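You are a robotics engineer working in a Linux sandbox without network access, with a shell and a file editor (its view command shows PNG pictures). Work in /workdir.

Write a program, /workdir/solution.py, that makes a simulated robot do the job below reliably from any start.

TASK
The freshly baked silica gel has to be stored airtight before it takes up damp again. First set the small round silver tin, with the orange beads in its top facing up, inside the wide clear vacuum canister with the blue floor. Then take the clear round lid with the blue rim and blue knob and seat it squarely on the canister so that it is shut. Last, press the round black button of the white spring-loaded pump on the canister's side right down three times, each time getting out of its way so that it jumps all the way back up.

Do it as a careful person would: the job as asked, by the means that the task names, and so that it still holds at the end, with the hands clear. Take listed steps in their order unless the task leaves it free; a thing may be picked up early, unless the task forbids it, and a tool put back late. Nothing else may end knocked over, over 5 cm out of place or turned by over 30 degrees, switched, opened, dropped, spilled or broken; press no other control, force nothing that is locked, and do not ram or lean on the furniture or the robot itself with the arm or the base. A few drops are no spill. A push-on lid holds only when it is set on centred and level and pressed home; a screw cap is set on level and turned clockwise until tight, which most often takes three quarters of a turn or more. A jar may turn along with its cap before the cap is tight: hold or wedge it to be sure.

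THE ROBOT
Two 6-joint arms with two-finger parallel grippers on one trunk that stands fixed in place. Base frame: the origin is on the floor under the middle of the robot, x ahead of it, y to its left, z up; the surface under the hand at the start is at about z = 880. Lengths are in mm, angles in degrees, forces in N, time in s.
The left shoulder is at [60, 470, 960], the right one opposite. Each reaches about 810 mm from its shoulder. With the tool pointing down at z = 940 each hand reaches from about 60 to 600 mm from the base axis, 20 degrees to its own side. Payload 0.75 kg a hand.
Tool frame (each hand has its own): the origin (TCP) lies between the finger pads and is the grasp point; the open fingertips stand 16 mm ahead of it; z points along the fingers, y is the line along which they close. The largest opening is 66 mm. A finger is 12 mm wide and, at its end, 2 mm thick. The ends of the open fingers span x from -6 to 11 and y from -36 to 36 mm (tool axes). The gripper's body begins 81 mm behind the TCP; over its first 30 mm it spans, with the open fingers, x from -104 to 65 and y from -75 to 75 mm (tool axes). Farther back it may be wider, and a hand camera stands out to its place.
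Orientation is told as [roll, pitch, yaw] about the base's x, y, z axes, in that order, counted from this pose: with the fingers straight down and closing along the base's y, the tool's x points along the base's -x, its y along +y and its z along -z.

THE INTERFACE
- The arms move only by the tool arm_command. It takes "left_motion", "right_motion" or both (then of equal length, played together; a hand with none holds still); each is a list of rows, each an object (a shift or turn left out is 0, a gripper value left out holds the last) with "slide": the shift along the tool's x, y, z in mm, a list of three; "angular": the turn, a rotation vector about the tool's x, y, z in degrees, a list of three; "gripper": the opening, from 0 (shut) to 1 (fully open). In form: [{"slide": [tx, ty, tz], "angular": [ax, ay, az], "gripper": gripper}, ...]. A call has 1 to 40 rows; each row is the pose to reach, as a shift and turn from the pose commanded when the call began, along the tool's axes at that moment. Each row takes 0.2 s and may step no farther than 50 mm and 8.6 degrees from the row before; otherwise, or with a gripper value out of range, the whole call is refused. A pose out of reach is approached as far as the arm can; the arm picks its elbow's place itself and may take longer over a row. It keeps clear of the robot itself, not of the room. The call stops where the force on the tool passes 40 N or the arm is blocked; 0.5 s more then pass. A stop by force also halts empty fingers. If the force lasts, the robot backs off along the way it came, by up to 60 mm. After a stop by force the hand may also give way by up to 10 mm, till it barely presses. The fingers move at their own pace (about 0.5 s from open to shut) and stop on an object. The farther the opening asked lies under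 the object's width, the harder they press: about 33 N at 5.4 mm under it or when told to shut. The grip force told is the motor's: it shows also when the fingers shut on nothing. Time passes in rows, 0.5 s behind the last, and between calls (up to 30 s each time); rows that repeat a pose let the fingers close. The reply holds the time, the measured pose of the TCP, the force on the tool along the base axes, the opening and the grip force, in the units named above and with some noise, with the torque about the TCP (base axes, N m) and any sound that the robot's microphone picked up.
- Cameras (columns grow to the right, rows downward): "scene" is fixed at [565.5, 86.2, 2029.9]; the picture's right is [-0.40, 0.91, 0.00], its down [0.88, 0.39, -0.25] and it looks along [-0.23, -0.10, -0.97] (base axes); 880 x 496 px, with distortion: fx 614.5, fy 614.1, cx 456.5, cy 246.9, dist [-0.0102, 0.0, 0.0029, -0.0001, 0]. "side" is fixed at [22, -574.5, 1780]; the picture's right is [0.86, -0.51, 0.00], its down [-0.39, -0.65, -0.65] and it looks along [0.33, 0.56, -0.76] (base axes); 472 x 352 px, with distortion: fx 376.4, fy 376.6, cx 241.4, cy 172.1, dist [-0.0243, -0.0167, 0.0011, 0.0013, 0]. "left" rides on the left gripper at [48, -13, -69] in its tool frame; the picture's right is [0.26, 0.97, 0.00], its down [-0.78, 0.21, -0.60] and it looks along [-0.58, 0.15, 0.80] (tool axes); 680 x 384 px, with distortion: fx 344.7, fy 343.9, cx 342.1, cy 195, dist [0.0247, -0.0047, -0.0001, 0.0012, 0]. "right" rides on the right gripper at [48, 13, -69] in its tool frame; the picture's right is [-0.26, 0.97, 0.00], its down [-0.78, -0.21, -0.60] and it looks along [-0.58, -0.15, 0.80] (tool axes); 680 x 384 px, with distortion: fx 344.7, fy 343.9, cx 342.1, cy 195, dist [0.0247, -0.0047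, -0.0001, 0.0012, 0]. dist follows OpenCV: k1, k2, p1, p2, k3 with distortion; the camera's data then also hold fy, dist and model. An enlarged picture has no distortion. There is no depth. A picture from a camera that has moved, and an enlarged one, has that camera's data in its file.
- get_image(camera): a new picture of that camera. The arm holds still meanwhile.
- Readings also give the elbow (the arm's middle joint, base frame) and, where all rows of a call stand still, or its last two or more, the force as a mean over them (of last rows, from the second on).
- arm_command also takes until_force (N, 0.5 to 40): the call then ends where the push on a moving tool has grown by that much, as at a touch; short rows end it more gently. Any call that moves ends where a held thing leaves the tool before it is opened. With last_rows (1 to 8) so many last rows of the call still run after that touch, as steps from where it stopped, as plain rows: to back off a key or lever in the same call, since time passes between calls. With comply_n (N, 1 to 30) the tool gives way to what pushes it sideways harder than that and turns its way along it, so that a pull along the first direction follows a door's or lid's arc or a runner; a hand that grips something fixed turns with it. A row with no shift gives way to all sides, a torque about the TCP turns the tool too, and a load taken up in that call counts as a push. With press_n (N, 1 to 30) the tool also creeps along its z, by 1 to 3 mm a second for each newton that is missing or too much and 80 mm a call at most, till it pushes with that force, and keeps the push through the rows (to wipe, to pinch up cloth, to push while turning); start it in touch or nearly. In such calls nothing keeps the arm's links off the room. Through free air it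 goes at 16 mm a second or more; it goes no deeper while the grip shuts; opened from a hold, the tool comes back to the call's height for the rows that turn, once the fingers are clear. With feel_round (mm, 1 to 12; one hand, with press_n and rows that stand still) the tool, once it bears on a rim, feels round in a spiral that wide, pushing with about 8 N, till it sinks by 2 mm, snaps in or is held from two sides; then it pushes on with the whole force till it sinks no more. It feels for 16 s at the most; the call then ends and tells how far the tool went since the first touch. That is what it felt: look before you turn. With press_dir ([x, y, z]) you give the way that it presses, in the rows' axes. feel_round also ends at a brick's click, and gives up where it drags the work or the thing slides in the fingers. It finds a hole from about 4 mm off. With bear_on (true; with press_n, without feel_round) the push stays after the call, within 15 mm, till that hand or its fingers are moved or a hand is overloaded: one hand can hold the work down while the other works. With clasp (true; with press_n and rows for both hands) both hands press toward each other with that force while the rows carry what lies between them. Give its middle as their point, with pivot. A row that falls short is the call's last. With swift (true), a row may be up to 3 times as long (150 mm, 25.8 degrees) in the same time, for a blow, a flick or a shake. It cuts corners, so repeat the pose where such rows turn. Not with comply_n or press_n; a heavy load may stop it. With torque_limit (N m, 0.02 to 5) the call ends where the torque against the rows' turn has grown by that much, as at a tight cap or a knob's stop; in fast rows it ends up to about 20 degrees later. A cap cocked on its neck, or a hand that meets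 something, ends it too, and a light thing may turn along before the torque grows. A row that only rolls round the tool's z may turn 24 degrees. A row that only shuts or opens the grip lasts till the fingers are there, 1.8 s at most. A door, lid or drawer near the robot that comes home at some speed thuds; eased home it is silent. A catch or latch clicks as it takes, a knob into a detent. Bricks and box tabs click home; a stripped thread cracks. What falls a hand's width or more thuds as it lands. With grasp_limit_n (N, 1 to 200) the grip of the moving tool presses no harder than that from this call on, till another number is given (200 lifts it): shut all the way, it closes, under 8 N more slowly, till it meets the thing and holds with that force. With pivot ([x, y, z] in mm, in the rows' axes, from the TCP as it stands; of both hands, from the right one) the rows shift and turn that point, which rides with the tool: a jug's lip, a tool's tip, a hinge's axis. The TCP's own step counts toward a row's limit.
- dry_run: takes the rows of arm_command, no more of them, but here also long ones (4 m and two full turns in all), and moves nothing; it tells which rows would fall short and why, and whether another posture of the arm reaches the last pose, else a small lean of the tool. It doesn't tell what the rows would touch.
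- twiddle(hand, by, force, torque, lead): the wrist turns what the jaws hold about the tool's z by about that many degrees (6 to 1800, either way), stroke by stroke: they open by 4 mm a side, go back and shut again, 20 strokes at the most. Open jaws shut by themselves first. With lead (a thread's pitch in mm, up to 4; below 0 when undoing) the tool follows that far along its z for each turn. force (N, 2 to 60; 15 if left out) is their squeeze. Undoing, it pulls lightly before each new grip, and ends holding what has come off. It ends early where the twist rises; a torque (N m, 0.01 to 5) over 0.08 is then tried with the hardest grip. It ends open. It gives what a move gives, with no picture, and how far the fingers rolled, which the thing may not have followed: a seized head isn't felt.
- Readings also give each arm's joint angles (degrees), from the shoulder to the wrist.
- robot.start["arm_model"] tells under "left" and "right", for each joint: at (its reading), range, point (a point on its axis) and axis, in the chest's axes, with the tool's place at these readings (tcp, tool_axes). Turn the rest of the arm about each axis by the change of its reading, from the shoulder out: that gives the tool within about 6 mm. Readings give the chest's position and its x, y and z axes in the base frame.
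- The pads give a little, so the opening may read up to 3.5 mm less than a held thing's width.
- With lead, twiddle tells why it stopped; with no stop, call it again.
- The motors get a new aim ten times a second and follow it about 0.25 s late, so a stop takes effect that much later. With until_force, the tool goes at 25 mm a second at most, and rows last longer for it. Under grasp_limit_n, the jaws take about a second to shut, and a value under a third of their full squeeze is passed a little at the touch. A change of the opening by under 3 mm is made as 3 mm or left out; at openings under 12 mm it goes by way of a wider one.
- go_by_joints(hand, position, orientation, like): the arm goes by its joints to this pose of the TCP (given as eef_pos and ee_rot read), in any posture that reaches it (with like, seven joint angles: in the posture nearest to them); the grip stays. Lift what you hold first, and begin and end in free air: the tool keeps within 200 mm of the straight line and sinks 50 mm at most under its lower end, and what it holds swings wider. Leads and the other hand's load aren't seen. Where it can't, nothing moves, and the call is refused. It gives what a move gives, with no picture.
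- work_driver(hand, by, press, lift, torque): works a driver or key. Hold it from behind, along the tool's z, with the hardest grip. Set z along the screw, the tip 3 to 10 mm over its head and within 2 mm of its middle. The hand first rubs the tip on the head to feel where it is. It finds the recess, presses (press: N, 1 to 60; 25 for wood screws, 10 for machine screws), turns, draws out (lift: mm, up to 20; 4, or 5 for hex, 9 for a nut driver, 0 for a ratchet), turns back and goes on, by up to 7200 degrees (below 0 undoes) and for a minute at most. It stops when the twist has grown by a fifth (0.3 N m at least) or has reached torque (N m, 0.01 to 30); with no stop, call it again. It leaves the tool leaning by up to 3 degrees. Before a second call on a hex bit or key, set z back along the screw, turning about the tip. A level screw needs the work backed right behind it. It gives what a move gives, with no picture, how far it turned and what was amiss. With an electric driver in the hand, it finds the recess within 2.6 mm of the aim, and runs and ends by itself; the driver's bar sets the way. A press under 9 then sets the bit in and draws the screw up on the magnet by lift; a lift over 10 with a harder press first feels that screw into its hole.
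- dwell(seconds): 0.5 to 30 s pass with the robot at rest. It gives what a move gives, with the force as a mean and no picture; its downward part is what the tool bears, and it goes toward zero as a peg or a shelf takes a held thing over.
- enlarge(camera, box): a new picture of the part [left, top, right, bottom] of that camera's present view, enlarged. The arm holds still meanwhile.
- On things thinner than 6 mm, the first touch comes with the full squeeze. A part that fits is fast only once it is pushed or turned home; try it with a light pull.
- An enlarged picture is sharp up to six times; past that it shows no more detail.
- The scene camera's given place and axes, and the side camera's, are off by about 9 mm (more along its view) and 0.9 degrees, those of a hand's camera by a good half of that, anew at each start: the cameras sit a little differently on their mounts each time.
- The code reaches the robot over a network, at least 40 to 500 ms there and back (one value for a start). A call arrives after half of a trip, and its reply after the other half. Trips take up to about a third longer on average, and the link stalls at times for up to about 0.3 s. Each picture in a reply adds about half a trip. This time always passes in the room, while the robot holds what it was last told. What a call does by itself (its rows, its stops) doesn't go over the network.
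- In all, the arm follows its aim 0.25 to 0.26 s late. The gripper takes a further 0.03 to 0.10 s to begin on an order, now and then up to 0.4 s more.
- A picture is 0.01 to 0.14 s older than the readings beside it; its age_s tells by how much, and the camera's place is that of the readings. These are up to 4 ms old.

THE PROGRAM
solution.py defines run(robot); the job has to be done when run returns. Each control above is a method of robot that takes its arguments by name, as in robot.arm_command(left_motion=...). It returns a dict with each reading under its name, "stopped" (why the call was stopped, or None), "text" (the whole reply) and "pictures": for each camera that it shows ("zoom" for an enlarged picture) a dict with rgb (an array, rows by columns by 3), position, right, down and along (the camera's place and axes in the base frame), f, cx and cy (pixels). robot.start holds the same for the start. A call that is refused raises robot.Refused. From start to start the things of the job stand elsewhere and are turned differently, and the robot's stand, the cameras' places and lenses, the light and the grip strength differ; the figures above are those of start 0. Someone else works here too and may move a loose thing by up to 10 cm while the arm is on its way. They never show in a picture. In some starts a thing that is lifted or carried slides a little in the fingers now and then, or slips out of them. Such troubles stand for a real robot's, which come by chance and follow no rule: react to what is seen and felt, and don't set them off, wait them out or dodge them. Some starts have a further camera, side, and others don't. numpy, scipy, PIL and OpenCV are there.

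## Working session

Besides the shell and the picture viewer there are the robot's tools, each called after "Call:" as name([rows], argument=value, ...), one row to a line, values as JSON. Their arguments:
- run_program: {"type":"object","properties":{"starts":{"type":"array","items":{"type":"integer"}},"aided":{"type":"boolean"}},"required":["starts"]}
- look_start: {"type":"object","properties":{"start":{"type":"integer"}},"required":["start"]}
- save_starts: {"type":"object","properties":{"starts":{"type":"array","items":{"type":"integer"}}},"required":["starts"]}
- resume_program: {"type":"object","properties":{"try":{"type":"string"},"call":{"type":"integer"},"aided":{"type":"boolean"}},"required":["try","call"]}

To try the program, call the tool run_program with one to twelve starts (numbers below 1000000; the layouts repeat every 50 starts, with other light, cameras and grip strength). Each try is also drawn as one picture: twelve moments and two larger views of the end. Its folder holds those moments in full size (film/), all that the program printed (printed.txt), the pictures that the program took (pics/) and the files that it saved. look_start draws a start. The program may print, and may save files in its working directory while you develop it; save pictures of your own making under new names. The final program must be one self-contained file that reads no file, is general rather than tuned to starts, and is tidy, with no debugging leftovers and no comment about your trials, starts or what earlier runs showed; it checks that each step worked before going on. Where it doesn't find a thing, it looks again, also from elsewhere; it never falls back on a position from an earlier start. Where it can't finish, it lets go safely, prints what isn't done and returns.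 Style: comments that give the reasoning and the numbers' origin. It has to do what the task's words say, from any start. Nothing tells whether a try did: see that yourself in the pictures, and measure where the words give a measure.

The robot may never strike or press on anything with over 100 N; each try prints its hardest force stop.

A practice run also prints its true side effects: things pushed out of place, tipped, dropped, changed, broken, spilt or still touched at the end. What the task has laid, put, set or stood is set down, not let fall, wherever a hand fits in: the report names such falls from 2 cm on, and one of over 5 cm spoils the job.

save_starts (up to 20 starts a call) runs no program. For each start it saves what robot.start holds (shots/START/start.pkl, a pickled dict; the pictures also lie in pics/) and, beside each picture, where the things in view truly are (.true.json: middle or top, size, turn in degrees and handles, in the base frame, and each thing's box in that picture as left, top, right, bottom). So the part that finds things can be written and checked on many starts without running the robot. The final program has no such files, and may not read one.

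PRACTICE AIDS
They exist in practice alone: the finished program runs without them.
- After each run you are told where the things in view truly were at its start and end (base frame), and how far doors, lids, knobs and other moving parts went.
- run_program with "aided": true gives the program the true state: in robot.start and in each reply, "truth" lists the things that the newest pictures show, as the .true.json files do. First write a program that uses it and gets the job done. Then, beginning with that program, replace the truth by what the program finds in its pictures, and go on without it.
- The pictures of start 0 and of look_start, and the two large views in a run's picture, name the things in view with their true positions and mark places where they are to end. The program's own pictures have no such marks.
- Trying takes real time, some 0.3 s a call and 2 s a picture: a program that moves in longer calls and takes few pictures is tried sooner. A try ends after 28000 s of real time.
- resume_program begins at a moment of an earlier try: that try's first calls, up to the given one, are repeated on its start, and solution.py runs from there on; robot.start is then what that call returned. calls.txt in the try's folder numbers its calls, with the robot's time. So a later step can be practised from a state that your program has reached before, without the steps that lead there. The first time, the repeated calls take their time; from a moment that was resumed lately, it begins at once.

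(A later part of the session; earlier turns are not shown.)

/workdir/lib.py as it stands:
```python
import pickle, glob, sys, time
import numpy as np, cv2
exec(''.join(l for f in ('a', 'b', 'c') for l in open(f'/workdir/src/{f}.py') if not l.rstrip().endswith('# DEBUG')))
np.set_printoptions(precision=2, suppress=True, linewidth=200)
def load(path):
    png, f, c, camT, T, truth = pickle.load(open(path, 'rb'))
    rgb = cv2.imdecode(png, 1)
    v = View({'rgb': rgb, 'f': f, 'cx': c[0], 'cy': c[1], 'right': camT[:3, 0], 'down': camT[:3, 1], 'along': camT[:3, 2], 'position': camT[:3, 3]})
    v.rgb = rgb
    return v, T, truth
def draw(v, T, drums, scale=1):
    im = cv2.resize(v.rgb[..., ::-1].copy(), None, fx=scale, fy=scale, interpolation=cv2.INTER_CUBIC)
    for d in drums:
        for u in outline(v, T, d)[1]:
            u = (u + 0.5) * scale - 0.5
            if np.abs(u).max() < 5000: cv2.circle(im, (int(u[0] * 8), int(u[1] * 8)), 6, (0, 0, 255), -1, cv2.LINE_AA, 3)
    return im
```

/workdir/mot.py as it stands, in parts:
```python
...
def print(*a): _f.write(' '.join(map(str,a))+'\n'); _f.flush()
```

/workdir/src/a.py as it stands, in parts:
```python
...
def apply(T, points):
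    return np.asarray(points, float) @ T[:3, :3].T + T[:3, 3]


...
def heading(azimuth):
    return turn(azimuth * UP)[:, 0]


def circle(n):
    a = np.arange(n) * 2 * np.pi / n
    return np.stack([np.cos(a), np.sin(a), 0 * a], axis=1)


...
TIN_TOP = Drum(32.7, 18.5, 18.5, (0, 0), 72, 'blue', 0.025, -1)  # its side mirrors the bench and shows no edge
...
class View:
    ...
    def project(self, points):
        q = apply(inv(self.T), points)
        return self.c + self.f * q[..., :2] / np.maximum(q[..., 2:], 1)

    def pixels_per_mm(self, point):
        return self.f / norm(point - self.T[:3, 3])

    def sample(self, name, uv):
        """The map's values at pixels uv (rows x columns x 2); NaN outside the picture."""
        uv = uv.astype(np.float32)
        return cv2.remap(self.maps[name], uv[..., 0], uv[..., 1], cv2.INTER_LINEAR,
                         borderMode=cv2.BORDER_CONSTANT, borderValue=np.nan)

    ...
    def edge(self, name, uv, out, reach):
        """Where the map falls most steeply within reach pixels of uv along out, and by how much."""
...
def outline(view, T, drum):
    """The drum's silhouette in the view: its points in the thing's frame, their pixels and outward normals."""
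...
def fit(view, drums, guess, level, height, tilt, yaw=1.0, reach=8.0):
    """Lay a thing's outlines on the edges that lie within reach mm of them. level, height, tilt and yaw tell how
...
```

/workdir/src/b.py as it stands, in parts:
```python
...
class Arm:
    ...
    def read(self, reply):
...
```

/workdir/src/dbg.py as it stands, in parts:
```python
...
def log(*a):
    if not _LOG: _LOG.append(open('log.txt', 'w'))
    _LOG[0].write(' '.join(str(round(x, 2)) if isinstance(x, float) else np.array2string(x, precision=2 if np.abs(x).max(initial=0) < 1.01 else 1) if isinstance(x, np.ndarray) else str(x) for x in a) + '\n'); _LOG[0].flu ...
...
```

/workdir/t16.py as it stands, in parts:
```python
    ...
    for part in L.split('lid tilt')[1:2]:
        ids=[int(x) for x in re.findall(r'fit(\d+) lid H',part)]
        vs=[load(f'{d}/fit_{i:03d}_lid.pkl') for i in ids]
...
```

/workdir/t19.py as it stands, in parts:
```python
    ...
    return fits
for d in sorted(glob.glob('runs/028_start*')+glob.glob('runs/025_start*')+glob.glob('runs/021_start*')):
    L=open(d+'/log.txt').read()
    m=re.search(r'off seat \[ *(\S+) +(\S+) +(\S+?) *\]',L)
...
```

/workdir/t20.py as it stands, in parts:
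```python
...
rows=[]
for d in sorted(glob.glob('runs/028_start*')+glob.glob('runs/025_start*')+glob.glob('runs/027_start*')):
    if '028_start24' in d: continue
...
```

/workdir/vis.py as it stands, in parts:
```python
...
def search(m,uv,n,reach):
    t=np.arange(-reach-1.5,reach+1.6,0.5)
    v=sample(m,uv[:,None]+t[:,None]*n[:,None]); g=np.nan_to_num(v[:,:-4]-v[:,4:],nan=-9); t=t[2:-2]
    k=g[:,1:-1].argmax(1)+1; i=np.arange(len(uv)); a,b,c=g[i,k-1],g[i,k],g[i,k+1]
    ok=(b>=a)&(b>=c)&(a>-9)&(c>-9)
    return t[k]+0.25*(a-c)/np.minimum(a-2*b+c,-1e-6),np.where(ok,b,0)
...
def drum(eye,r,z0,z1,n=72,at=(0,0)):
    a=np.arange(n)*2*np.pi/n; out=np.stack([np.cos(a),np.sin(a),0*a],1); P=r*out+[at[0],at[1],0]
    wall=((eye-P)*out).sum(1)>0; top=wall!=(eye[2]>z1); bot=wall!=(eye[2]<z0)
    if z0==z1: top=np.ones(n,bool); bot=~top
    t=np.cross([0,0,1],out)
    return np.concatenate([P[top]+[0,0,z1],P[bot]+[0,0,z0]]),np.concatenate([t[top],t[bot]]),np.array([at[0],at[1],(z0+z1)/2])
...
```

View /workdir/v/a.png

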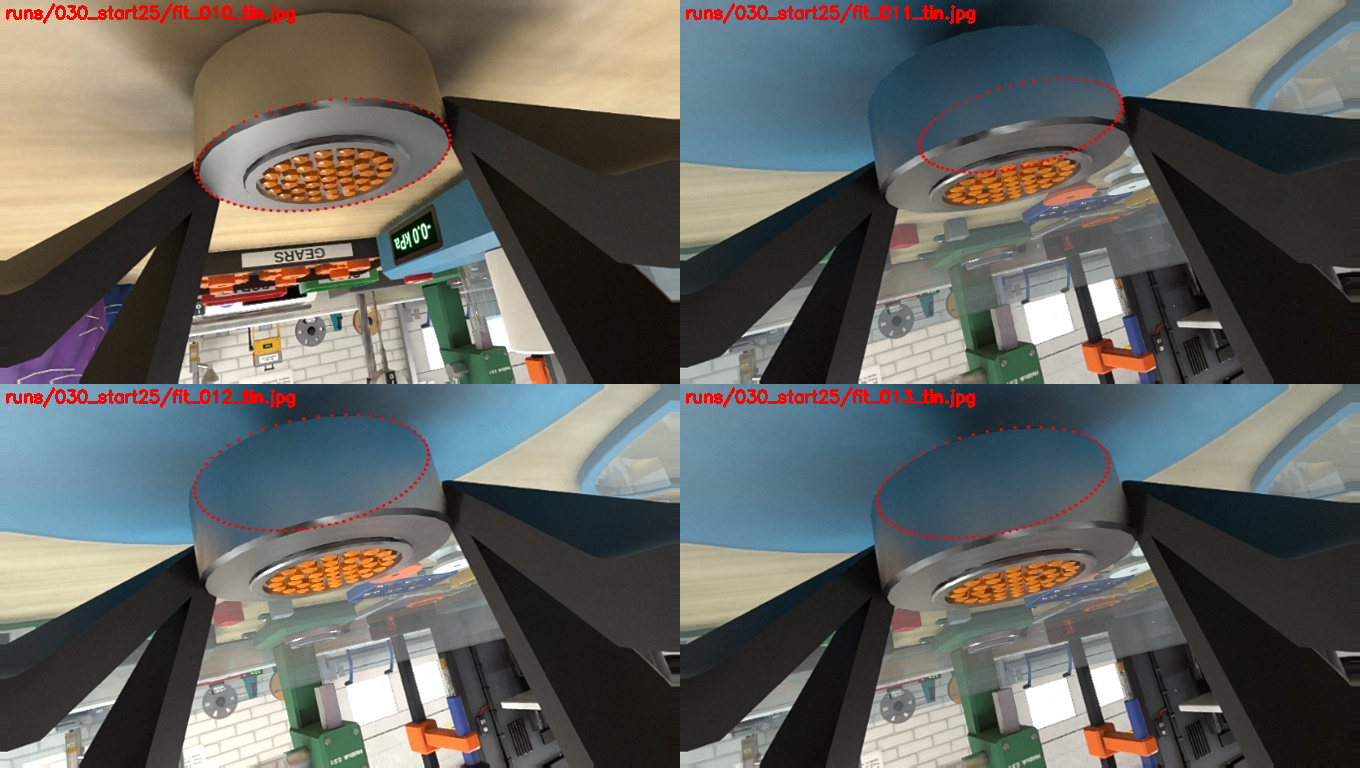

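```bash
cd /workdir && cat > t21.py <<'EOF'
from lib import *
import re
def corner(view,tin,drum=TIN_TOP):
    d=drum._replace(n=192)
    pts,uv,out=outline(view,tin,d)
    hit,fall=view.edge(d.map,uv,out,max(2,1.5*view.pixels_per_mm(tin[:3,3])))
    gain=((view.project(apply(tin,pts+circle(192)))-uv)*out).sum(1)
    a=np.arange(192)*2*np.pi/192
    good=fall>d.fall
    good&=view.sample('robot', np.stack([hit - 3 * out, hit + 3 * out])).max(0) < 0.5
    A=np.stack([np.cos(16*a)*gain,np.sin(16*a)*gain,np.ones(192)]+[f(k*a) for k in (1,2,3,4) for f in (np.cos,np.sin)],1)
    r=((hit-uv)*out).sum(1)
    if good.sum()<40: return 0,0,0
    x=np.linalg.lstsq(A[good],r[good],rcond=None)[0]
    ang=np.degrees(np.arctan2(x[1],x[0]))/16
    v=tin[:3,:3]@heading(ang)
    return np.degrees(np.arctan2(v[1],v[0])),np.hypot(x[0],x[1]),np.std(A[good]@x-r[good])
def wrap(x): return (x+11.25)%22.5-11.25
for d in sorted(glob.glob('runs/028_start*')+glob.glob('runs/025_start*')+glob.glob('runs/030_start*')+glob.glob('runs/021_start*')):
    L=open(d+'/log.txt').read().split('\n')
    for i,l in enumerate(L):
        if l.startswith('way in') and 'tin H' in L[i-2]:
            n=int(re.search(r'fit(\d+)',L[i-2]).group(1)); w=re.search(r'w ([\d.]+)',L[i-1]).group(1)
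            out=[]
            for k in range(n-5,n+1):
                try: v,T,tr=load(f'{d}/fit_{k:03d}_tin.pkl')
                except FileNotFoundError: continue
                ang,amp,sd=corner(v,T)
                out.append(f"{wrap(ang-tr['silica gel tin']['yaw']):5.1f}/{amp:.2f}")
            y=v.T[:3,:3]@Rotation.from_matrix([[-0.256, -0.776, -0.577], [0.967, -0.205, -0.153], [0, -0.597, 0.803]]).as_matrix().T[:,1]
            az=np.degrees(np.arctan2(y[1],y[0]))
            v2,T2,_=load(f'{d}/fit_{n-2:03d}_tin.pkl')
            print(d[5:].ljust(12),'w',w,f'corner off closing axis {abs(wrap(corner(v2,T2)[0]-az)):4.1f} |',*out,flush=True)
EOF
python3 t21.py | sort -k3,3n -k8,8n
```

```text
025_start7   w 63.6 corner off closing axis  1.3 |  -6.1/0.01  -4.3/0.02   4.0/0.02  -9.9/0.03 -10.8/0.03   0.3/0.14
025_start14  w 63.6 corner off closing axis  3.2 |   3.7/0.03  -3.7/0.06   4.8/0.05  -3.4/0.01  -4.6/0.04 -11.0/0.03
028_start14  w 63.6 corner off closing axis  4.0 |   0.3/0.05  -2.5/0.03   4.2/0.01 -11.0/0.03  -2.1/0.04  -3.4/0.08
025_start15  w 63.7 corner off closing axis  1.9 |   1.0/0.02  -5.5/0.05 -10.1/0.06  -7.5/0.03  -3.8/0.00   6.4/0.17
028_start27  w 63.7 corner off closing axis  2.7 |   4.3/0.03   0.2/0.03   5.3/0.03   8.2/0.05  -9.4/0.08  10.3/0.04
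021_start33  w 63.7 corner off closing axis  8.4 |  -3.5/0.02  10.2/0.02   2.2/0.02  -1.5/0.02  -5.4/0.01   9.0/0.13
025_start10  w 63.8 corner off closing axis  1.6 |   7.3/0.02  -3.3/0.03  -5.8/0.04  -6.1/0.02  -8.5/0.06  10.6/0.07
021_start17  w 63.8 corner off closing axis  4.3 |   3.5/0.01   4.4/0.01  -2.8/0.01   2.0/0.03   2.2/0.02  -5.6/0.06
025_start9   w 63.8 corner off closing axis  4.3 |   2.5/0.02  -6.3/0.01  -7.2/0.01 -11.1/0.01  10.5/0.02   1.7/0.01
028_start21  w 63.8 corner off closing axis  6.6 |  -2.6/0.01  -0.2/0.01  -4.2/0.02   5.6/0.05   6.7/0.05  -3.5/0.03
021_start6   w 63.8 corner off closing axis  7.4 |   2.4/0.02 -11.2/0.00  -1.1/0.01   5.7/0.03  -9.4/0.01   4.8/0.04
025_start3   w 63.9 corner off closing axis  1.2 |  -9.3/0.04   7.6/0.04   9.1/0.02   8.8/0.01   9.9/0.04   7.6/0.06
025_start3   w 63.9 corner off closing axis  3.7 |   6.3/0.02  10.5/0.01  -9.4/0.03   7.6/0.03  11.0/0.07   8.6/0.02
021_start20  w 63.9 corner off closing axis 10.6 |  -1.1/0.05 -10.6/0.03   1.0/0.04   5.2/0.03  -7.0/0.05   5.5/0.00
028_start0   w 64.0 corner off closing axis  2.5 |   1.3/0.02  -5.8/0.02   2.6/0.01  -6.6/0.01  -5.1/0.02 -10.3/0.02
025_start13  w 64.0 corner off closing axis  5.5 |  -8.1/0.04  -5.5/0.00  -0.1/0.01  -4.5/0.01   5.8/0.01 -10.7/0.03
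025_start11  w 64.1 corner off closing axis  4.4 |  -5.4/0.03   5.6/0.04  -3.8/0.01  -2.1/0.07   8.4/0.05   8.4/0.03
025_start4   w 64.2 corner off closing axis  0.9 |  -4.8/0.02  10.8/0.04 -10.8/0.03  10.7/0.01  -5.8/0.05  -4.1/0.03
021_start3   w 64.2 corner off closing axis  3.7 |  -1.6/0.03  -6.5/0.04  -1.3/0.04   9.0/0.03  -3.9/0.01 -10.0/0.04
021_start28  w 64.2 corner off closing axis  7.0 |  11.2/0.04  11.1/0.01   4.5/0.06   3.8/0.07   7.0/0.07   0.5/0.01
021_start5   w 64.3 corner off closing axis  1.3 |  11.2/0.01  10.0/0.01 -11.1/0.01  -0.9/0.01   1.9/0.02   2.8/0.03
021_start2   w 64.3 corner off closing axis  1.5 |  -0.2/0.02   4.8/0.02   2.7/0.01  -6.5/0.02   3.7/0.04   8.7/0.04
025_start18  w 64.3 corner off closing axis  2.6 |  -7.7/0.04  -7.8/0.08  -1.9/0.03   0.7/0.03  10.8/0.02  11.2/0.01
028_start21  w 64.3 corner off closing axis  6.0 |  -7.6/0.03  -6.7/0.02  10.4/0.03  -1.0/0.04   5.0/0.03   2.3/0.03
021_start38  w 64.3 corner off closing axis  7.3 |   0.6/0.02   7.2/0.05 -10.9/0.02  -2.4/0.02   3.4/0.06  -0.4/0.06
028_start29  w 64.4 corner off closing axis  0.1 |  10.0/0.01   1.5/0.02  10.1/0.01  -0.7/0.01   2.0/0.03   0.7/0.04
021_start30  w 64.4 corner off closing axis  1.0 |   7.6/0.02   1.4/0.03  -2.6/0.01  -1.9/0.02   3.2/0.01  -6.1/0.03
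028_start32  w 64.4 corner off closing axis  5.1 |  -1.7/0.01   4.7/0.00   9.7/0.02  -6.7/0.02  -0.6/0.02   9.3/0.05
025_start16  w 64.4 corner off closing axis  6.6 |  -1.6/0.01  10.8/0.01  -4.9/0.02   8.3/0.04  -4.1/0.05  -9.7/0.05
028_start23  w 64.4 corner off closing axis 11.1 |  -6.2/0.01  -1.7/0.04  -5.5/0.07   9.3/0.06  -8.9/0.06   1.1/0.04
028_start1   w 64.5 corner off closing axis  0.4 |  -1.7/0.03  -3.8/0.02  -2.6/0.02  -5.8/0.05   6.7/0.02 -10.9/0.07
028_start31  w 64.5 corner off closing axis  0.4 |   5.1/0.02  -8.4/0.07  -5.8/0.00   2.4/0.07  -3.6/0.05   9.2/0.01
021_start4   w 64.5 corner off closing axis  2.9 |   0.5/0.02   5.9/0.01  -8.2/0.01  -6.3/0.02  -4.6/0.03  10.7/0.03
025_start3   w 64.5 corner off closing axis  5.3 |  -3.4/0.00  -4.9/0.02  -9.7/0.01   1.9/0.01  -4.4/0.05   7.8/0.01
028_start24  w 64.6 corner off closing axis  0.8 |  -4.9/0.05  10.1/0.05   7.3/0.02   1.8/0.03   6.7/0.05   1.9/0.06
030_start24  w 64.6 corner off closing axis  1.0 |  -0.5/0.02  -8.5/0.03  10.0/0.01   3.7/0.03   3.0/0.04   4.7/0.06
028_start26  w 64.6 corner off closing axis  1.9 |   0.1/0.02  10.6/0.03   3.7/0.03  -3.6/0.11   3.9/0.03   8.7/0.16
030_start25  w 64.6 corner off closing axis  7.6 |  -5.3/0.02   4.2/0.02  -4.6/0.01  -5.8/0.02   4.2/0.01  -4.3/0.02
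025_start12  w 64.7 corner off closing axis  0.3 |   4.8/0.01  -6.5/0.02  -3.9/0.01  -4.1/0.05  -4.0/0.02   1.6/0.03
021_start3   w 64.8 corner off closing axis  7.5 |  -6.4/0.03   0.8/0.01  -0.6/0.01  -8.5/0.06   4.9/0.02   4.6/0.02
```

```bash
cd /workdir && wc -l src/*.py && cat src/c.py
```

```text
  298 src/a.py
  292 src/b.py
  413 src/c.py
   40 src/dbg.py
    9 src/exphead.py
 1052 total


# ---------------------------------------------------------------------------------------------------- the job

BENCH, BENCH_HALF = np.array([510, 0, TABLE]), (230, 640)  # the part of the bench that the hands reach
TIN_TILT = 35  # enough to reach into the canister; from 45 on the wrist would be straight at the tin
TIN_GRIP = pose([-2.8, 0, -16])  # from the middle of the fingertips to the TCP
TIN_HEIGHT, TIN_PAST = 9, 3  # the fingertips' middle grips this high on the tin's side, and this far past its axis
CATCH = 2.5  # the lid snaps home when it is no farther than this from the middle


class Job:
    def __init__(self, robot):
        self.robot, self.left, self.right = robot, Arm(robot, 'left'), Arm(robot, 'right')
        self.scene = self.close_up = self.canister = None
        self.shift = np.zeros(3)  # the correction of the scene camera's place
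        self.swing = 0  # how far from straight ahead the hands come at things
        self.homes = {}  # where each hand's thing first lay
        self.set_down, self.resets, self.strokes = False, 0, 0

    # Finding things

    def fixed_view(self, camera):
        view = View(picture(self.robot.get_image(camera=camera))[camera])
        view.T = shifted(view.T, self.shift * (camera == 'scene'))
        return view

    def enlarge(self, point, half):
        middle, half = self.scene.project(point), half * self.scene.pixels_per_mm(point)
        box = np.clip([middle - half, middle + half], 0, self.scene.size)
        view = View(picture(self.robot.enlarge(camera='scene', box=box.astype(int).ravel().tolist()))['zoom'])
        view.T = shifted(view.T, self.shift)
        return view

    def views(self):
        """The scene camera's picture, then ones from elsewhere: the side camera's, and the free hands' from above."""
        yield self.scene
        if 'side' in self.robot.start['pictures']:
            yield self.fixed_view('side')
        for arm, inward in product((self.right, self.left), (45, 10)):
            if arm.held is None:
                azimuth = -inward * arm.sign
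                arm.travel(pose(arm.shoulder + 270 * heading(azimuth) + 230 * UP, tool_axes(azimuth, 0)))
                view = arm.look()
                arm.park()
                yield view

    def sightings(self, score, least):
        """Each view in which some spot on the bench scores at least this, and that spot."""
        for view in self.views():
            spot, value = best_spot(view, score, BENCH, BENCH_HALF, 3.5)
            log('sighting', spot, value)  # DEBUG
            if value > least:
                yield view, spot

    def survey(self, is_open):
        """Take both hands out of the way and find the canister. A lid on it would pass for its wall, so then only
        the button and the valve tell how it has moved on the bench."""
        self.right.park()
        self.left.park()
        self.scene = self.fixed_view('scene')
        guesses = (round_the_valve(view, valve) for view, valve in self.sightings(valve_score, 0.5))
        for guess in chain([] if is_open else [self.canister], guesses):
            self.close_up = self.enlarge(apply(guess, [0, -25, 60]), 200)
            if not is_open:
                guess = self.canister @ flattened(inv(self.canister) @ guess)
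            guess = slide_to_match(self.close_up, [PLATE, *PUMP], guess, 36)
            T, found = (fit_open_canister(self.close_up, guess) if is_open else
                        fit(self.close_up, PUMP, guess, 10, 0.01, 0.01, 3))
            if found.sum() > (2 if is_open else 0.8):
                self.canister = T
                return
        raise Trouble("the canister isn't seen")

    def watch_canister(self):
        """A new close-up. Wood where the blue floor and block were means that the canister has been moved."""
        view = self.enlarge(apply(self.canister, [0, -25, 60]), 200)
        block = [[x, y, 40] for x in range(-20, 41, 10) for y in (-162, -150)]
        points = apply(self.canister, [[*(112 * circle(72) + FLOOR * UP), *block]])
        was, now = (v.sample('blue', v.project(points)) for v in (self.close_up, view))
        log('bare', np.sum((was > 0.1) & (now < -0.07)), np.sum(was > 0.1))  # DEBUG
        if np.sum((was > 0.1) & (now < -0.07)) > 5:
            raise Trouble('the canister has been moved')
        return view

    def align_scene(self):
        """Shift the scene camera so that it has the canister where the right hand has it. The hand's camera is
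        turned by some degrees from its reading; that shows as a tilt of the canister, and is taken out."""
        arm, middle = self.right, self.canister[:3, 3]
        azimuth = arm.azimuth(middle) + self.swing
        arm.travel(pose(middle * [1, 1, 0] + (TRAVEL + 40) * UP - 170 * heading(azimuth), tool_axes(azimuth, 8)))
        arm.calibrate()
        seen, found = search_and_fit(arm.look(), CANISTER, pose([*middle[:2], TABLE], self.canister[:3, :3]), 55)
        self.watch_canister()
        if found.sum() < 1.4:
            raise Trouble("the right hand doesn't see the canister")
        hand = arm.T[:3, 3]
        level = hand + flattened(self.canister)[:3, :3] @ seen[:3, :3].T @ (seen[:3, 3] - hand)
        self.shift = np.array([*level[:2], TABLE]) - middle
        log('shift', self.shift, 'level', level)  # DEBUG
        self.canister = shifted(self.canister, self.shift)
        for view in (self.scene, self.close_up):
            view.T = shifted(view.T, self.shift)

    # The tin

    def find_tin(self):
        def score(view, spots):
            return tin_score(view, spots) * (norm(spots - self.right.shoulder, axis=1) < 830)  # within reach

        for _, spot in self.sightings(score, 0.6):
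            return spot
        raise Trouble("the tin isn't seen with its beads up")

    def pick_tin(self, spot, stations, arms, tilts):
        """The tin is as wide as the open hand, so the fingertips can't come down over it. They slide on from the
        side, by way of stations (behind the grasp, over it), and its round side centres it between them. Of the
        arms, tilts and sides to come from, those with most room are chosen. Gives the arm."""
        def at(tin, back, up):
            tips = (TIN_HEIGHT + up) * UP + (TIN_PAST - back) * heading(azimuth)
            return tin @ pose(tips, tool_axes(azimuth, tilt)) @ TIN_GRIP

        choices = {}
        for arm, swing, tilt in product(arms, range(-60, 61, 5), tilts):
            azimuth = arm.azimuth(spot) + swing
            poses = [at(pose(spot), *station) for station in stations]
            R, points = poses[0][:3, :3], np.array([arm.raised(poses[0]), *poses])[:, :3, 3]
            room = arm.room(np.linspace(points[:-1], points[1:], 4), R, self.canister).min()
            if room > 3 and not arm.pull_in(points[1:], R).any():
                choices[arm, azimuth, tilt] = min(room, 20) - 0.2 * abs(swing - self.swing)
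        if not choices:
            raise Trouble('no hand has room to take the tin')
        arm, azimuth, tilt = max(choices, key=choices.get)
        log(arm.side, 'swing', azimuth - arm.azimuth(spot), 'tilt', tilt, 'merit', max(choices.values()))  # DEBUG
        arm.travel(at(pose(spot), *stations[0]))
        arm.calibrate()
        view = arm.look()
        tin, found = search_and_fit(view, TIN, pose(best_spot(view, tin_score, spot, (30, 30), 3)[0]), 24)
        for station in stations[1:]:
            if found.sum() < 0.25 or tin_score(view, tin[None, :3, 3]) < 0.4:
                raise Trouble("the tin isn't where it was")
            arm.move(at(tin, *station), 12)
            view = arm.look()
            tin, found = follow(view, TIN, tin)
        self.set_down = False
        arm.take(tin, 2 * TIN_TOP.r, spot[2])
        return arm

    def way_in(self):
        """Poses from over the rim down to the floor. The whole hand must go inside the wall and the forearm past
        the pump, with as little more tilt than at the grasp as the reach allows."""
        arm, middle, best = self.right, self.canister[:3, 3], (-np.inf, None)
        tin = apply(arm.held, TIN_TOP.r * circle(16))
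        spots = np.array([(x, y, 0) for x, y in product(range(-72, 73, 8), repeat=2) if np.hypot(x, y) < 73])
        for tilt, swing in product(range(TIN_TILT, 60, 3), (-20, -10, 0, 10)):
            R = tool_axes(arm.azimuth(middle) + swing, tilt)
            lowest = [*(R @ arm.held[:3, 3])[:2], (tin @ R.T)[:, 2].min() - FLOOR]
            ways = (middle + spots - lowest)[:, None] + np.outer([105, 70, 45, 20, 0], UP)
            pull = arm.pull_in(ways + arm.rise * UP, R)
            room = arm.room(ways + pull, R, self.canister).min(1)
            merit = np.minimum(room, 25) - 0.4 * tilt - 0.05 * (abs(swing) + norm(spots, axis=1))
            merit[pull[:, -1].any(1) | (room < 3)] = -np.inf
            if merit.max() > best[0]:
                best = merit.max(), [pose(p + arm.rise * UP, R) for p in (ways + pull)[merit.argmax()]]
                why = tilt, swing, spots[merit.argmax()], room[merit.argmax()]  # DEBUG
        if best[1] is None:
            raise Trouble('the canister is out of reach')
        log('way in', *why)  # DEBUG
        return best[1]

    def leave_tin(self, arm):
        """Across the corners of its facets the tin is just as wide as the open hand, and may stay wedged in it.
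        So the fingers slide down as they draw back, which has the floor hold the tin by friction."""
        tin, ahead = pose((arm.T @ arm.held)[:3, 3]), np.cross(arm.T[:3, 1], UP)
        arm.let_go()
        low = shifted(arm.T, -10 * ahead)
        for _ in range(3):
            arm.aim(shifted(low, -10 * UP), 3)
            arm.move(shifted(low, 22 * UP), 12)
            view = arm.look()
            if fit(view, TIN, slide_to_match(view, TIN, tin, 10), 4, 6, 3, reach=5)[1].sum() > 0.5:
                return
            arm.move(shifted(low, 2 * ahead), 12)
        raise Trouble("the tin isn't seen standing free")

    def reset_tin(self, spot):
        """A tin that has slipped into the canister is taken up by the hand that fits in, and set down properly."""
        stations = [(28, 55), (24, 22), (23, 0), (0, 0)]  # the wall leaves less room behind it than the bench does
        arm = self.pick_tin(spot + FLOOR * UP, stations, (self.right, self.left), range(0, 51, 5))
        low = arm.T
        try:
            arm.move(shifted(low, 15 * UP), 12)
            arm.touch_down(low)
            self.set_down = True
        finally:
            if arm.held is not None:
                self.leave_tin(arm)

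    def store_tin(self):
        arm = self.right
        self.survey(True)
        if not self.shift.any():
            self.align_scene()
        if arm.held is None:
            spot = self.find_tin()
            if norm((spot - self.canister[:3, 3])[:2]) < WALL.r:
                if not self.set_down and self.resets < 3:
                    self.resets += 1
                    self.reset_tin(spot)
                    return False
                if not self.set_down:
                    print("The tin lies in the canister as it fell; it couldn't be set down anew.")
                return True
            self.homes.setdefault(arm, spot)
            self.pick_tin(spot, [(88, 104), (58, 54), (53, 27), (51, 0), (27, 0), (0, 0)], [arm], [TIN_TILT])
        way = self.way_in()
        arm.travel(shifted(way[0], (TRAVEL - way[0][2, 3]) * UP), 25)
        try:
            for T in way[:-1]:
                self.watch_canister()
                arm.move(T, 12)
            arm.touch_down(way[-1])
            self.set_down = True
            self.leave_tin(arm)
        finally:
            for T in way[::-1]:
                if T[2, 3] > arm.T[2, 3] + 10:
                    arm.move(T, 12)
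        return False

    # The lid

    def find_lid(self):
        def score(view, spots):
            return lid_score(view, *resting(spots, self.canister))

        for view, spot in self.sightings(score, 0.3):
            (place,), (R,) = resting(spot[None], self.canister)
            lid, found = fit(self.enlarge(place, 160) if view is self.scene else view, LID, pose(place, R), 10, 8, 3)
            if found[:2].sum() > 0.7:
                return lid
        raise Trouble("the lid isn't seen")

    def off_seat(self, lid):
        return apply(inv(self.canister), lid[:3, 3]) - RIM * UP

    def pick_lid(self, lid):
        arm, spot = self.left, lid[:3, 3]
        azimuth = arm.azimuth(spot) + self.swing
        # The tilt of the grasp has to do for the canister too. Past 60 degrees the camera would touch the lid.
        tilt = max(arm.tilt_to_reach(p, 30, 57) for p in (spot + 80 * UP, apply(self.canister, 160 * UP))) + 3
        log('lid tilt', tilt)  # DEBUG
        arm.travel(pose(spot + 150 * UP - 100 * heading(azimuth), tool_axes(azimuth, 20)))
        arm.calibrate()
        lid, found = search_and_fit(arm.look(), LID, lid, 50)
        for back, up in ((45, 55), (25, 25), (0, 0)):
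            if found[2] < 0.35 or found.sum() < 0.6:
                raise Trouble("the lid isn't where it was")
            # The knob comes 13 mm deep between the fingers; their tips then stay 1 cm over the lid.
            grasp = pose((32 + up) * UP - back * heading(azimuth), tool_axes(azimuth, tilt)) @ pose(-3 * UP)
            arm.move(lid @ grasp, 12)
            # At the grasp the fingers hide too much of the knob for a search.
            lid, found = follow(arm.look(), LID, lid) if up else fit(arm.look(), LID, lid, 3, 3, 1, reach=5)
        arm.take(lid, 2 * KNOB.r, resting(np.array([[*spot[:2], TABLE]]), self.canister)[0][0, 2])

    def lid_miss(self):
        """How far the held lid, lying on the rim, is from the middle. Both are measured in one picture, so the
        camera's error cancels, and the lid's height and tilt are known to be the rim's."""
        view = self.watch_canister()
        self.canister = fit(view, PUMP, self.canister, 2, 0.01, 0.01, 0.5, reach=5)[0]
        guess = slide_to_match(view, RING_EDGES, self.canister @ pose((RIM + 1) * UP), 30)
        lid, found = fit(view, RING_EDGES, guess, 4, 1, 0.5, reach=4)
        if found.sum() < 0.6:
            raise Trouble("the lid isn't seen lying on the canister")
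        log('miss', self.off_seat(lid))  # DEBUG
        return (lid[:3, 3] - apply(self.canister, RIM * UP)) * [1, 1, 0]

    def centre_lid(self, seat, aside):
        """Lay the held lid on the rim, and lift and shift it till it lies aside from the middle, as near as the
        arm can be steered. Gives the hand's pose there."""
        arm = self.left
        for _ in range(4):
            arm.move(shifted(seat, 12 * UP), 12)
            arm.touch_down(seat)
            if arm.snapped:
                break
            miss = self.lid_miss() - aside
            seat = pose(arm.T[:3, 3] - miss, seat[:3, :3])
            if norm(miss) < 0.6 * CATCH:
                break
        return pose(arm.T[:3, 3], seat[:3, :3])

    def press_lid_home(self):
        arm = self.left
        seat = arm.carrying(apply(self.canister, RIM * UP))
        away = self.canister[:3, :3] @ [-BUTTON.at[0], -BUTTON.at[1], 0] / norm(BUTTON.at)
        for up, aside in ((85, 25), (40, 20)):  # the button leaves only 13 mm to a lid that comes straight down
            (arm.travel if up > 50 else arm.move)(arm.reachable(shifted(seat, up * UP + aside * away)), 25)
            self.watch_canister()
        for aside in [np.zeros(3)] * 2 + [*(CATCH * circle(5))]:  # if the middle won't do, feel round it
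            seat = self.centre_lid(seat, aside)
            if arm.snapped or any(arm.snapped for _ in arm.push(seat, 0)) or arm.snapped:
                return
        raise Trouble("the lid doesn't snap home")

    def seat_lid(self):
        arm = self.left
        self.survey(arm.held is not None)
        if arm.held is None:
            lid = self.find_lid()
            log('off seat', self.off_seat(lid))  # DEBUG
            if arm.snapped and norm(self.off_seat(lid)[:2]) < 8:
                return True
            arm.snapped = False
            self.homes.setdefault(arm, lid[:3, 3])
            self.pick_lid(lid)
        try:
            if not arm.snapped:
                self.press_lid_home()
        finally:
            if arm.snapped:  # whatever else has happened: the lid would now lift the canister with it
                arm.let_go()
                arm.move(shifted(arm.T, 40 * UP - 35 * heading(arm.azimuth(arm.T[:3, 3]))), 15)
        return False

    # The pump

    def pump(self):
        arm = self.right
        self.survey(False)
        top = pose(apply(self.canister, [*BUTTON.at, BUTTON.z1]))
        azimuth, far = arm.azimuth(top[:3, 3]) + self.swing, top[:3, 3] + 45 * UP
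        # A stretched arm reads its joints' friction as 25 N, which would bring on the force stop; a tilt bends it.
        R = tool_axes(azimuth, arm.tilt_to_reach(far, arm.tilt_to_reach(far, 25, 45, 520), 60, REACH - 15))

        def at(back, up):
            """The fingertips' lower corner over the middle of the button."""
            return pose(top[:3, 3] + up * UP - back * heading(azimuth) - R @ [6, 0, 16], R)

        def checked(seen, found):
            if found[0] < 0.45:
                raise Trouble("the pump's button isn't where it was")
            return seen

        arm.travel(pose(top[:3, 3] + 90 * UP - 90 * heading(azimuth), tool_axes(azimuth, 15)))
        view = arm.look()
        top = checked(*fit(view, BUTTON_ALONE, slide_to_match(view, BUTTON_ALONE, top, 36), 10, 10, 2, reach=10))
        for back, up in ((25, 40), (0, 20)):
            arm.move(arm.reachable(at(back, up)))
            top = checked(*follow(arm.look(), BUTTON_ALONE, top))
        arm.grip(0)
        while self.strokes < 3:
            arm.move(at(0, 12))
            top, depth = checked(*follow(arm.look(), BUTTON_ALONE, top)), 0
            for now in arm.push(at(0, 0), STROKE):
                stalled, depth = now > STROKE - 8 and now < depth + 0.7, now
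                if stalled or depth > STROKE + 8:
                    break
            arm.move(at(0, 22), 30)
            log('stroke', depth)  # DEBUG
            if abs(depth - STROKE) > 8:
                raise Trouble(f'the pump went down by {depth:.0f} mm')
            self.strokes += 1
            top = checked(*fit(arm.look(), BUTTON_ALONE, top, 3, 3, 1, reach=6))  # only found if it is up again
        return True

    # Trouble

    def put_back(self):
        """Set what a hand holds down where it first lay, or a little farther off if the canister has come near."""
        for arm, clear in ((self.right, 230), (self.left, 265)):
            if arm.held is not None:
                away = (self.homes[arm] - self.canister[:3, 3]) * [1, 1, 0]
                T = arm.carrying(np.array([*self.canister[:2, 3], TABLE]) + away * max(1, clear / norm(away)))
                arm.travel(shifted(T, 20 * UP), 25)
                arm.touch_down(T)
                arm.let_go()

    def do(self, step):
        """A step looks afresh each time, and tells when it sees its work done. A grasp that has led to trouble
        twice is given up, and what keeps failing is come at from other sides."""
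        troubles = 0
        for swing in (0, 0, 15, -15) * 3:
            self.swing = swing
            try:
                if troubles > 1:
                    troubles = 0
                    self.put_back()
                if step():
                    return True
            except (Trouble, self.robot.Refused) as trouble:
                print(f'{trouble}; looking again')
                log('TROUBLE', trouble)  # DEBUG
                troubles = troubles + 1 if self.left.held is not None or self.right.held is not None else 0
        return False


def run(robot):
    job = Job(robot)
    steps = {'put the tin into the canister': job.store_tin, 'shut the lid': job.seat_lid,
             'press the pump three times': job.pump}
    for name, step in list(steps.items()):
        log('=====', step.__name__)  # DEBUG
        if not job.do(step):
            print('Not done:', ', '.join(steps))
            break
        del steps[name]
    for tidy in (job.put_back, job.right.park, job.left.park):
        try:
            tidy()
        except (Trouble, robot.Refused) as trouble:
            print('While clearing away:', trouble)
    final(robot, job)  # DEBUG
```

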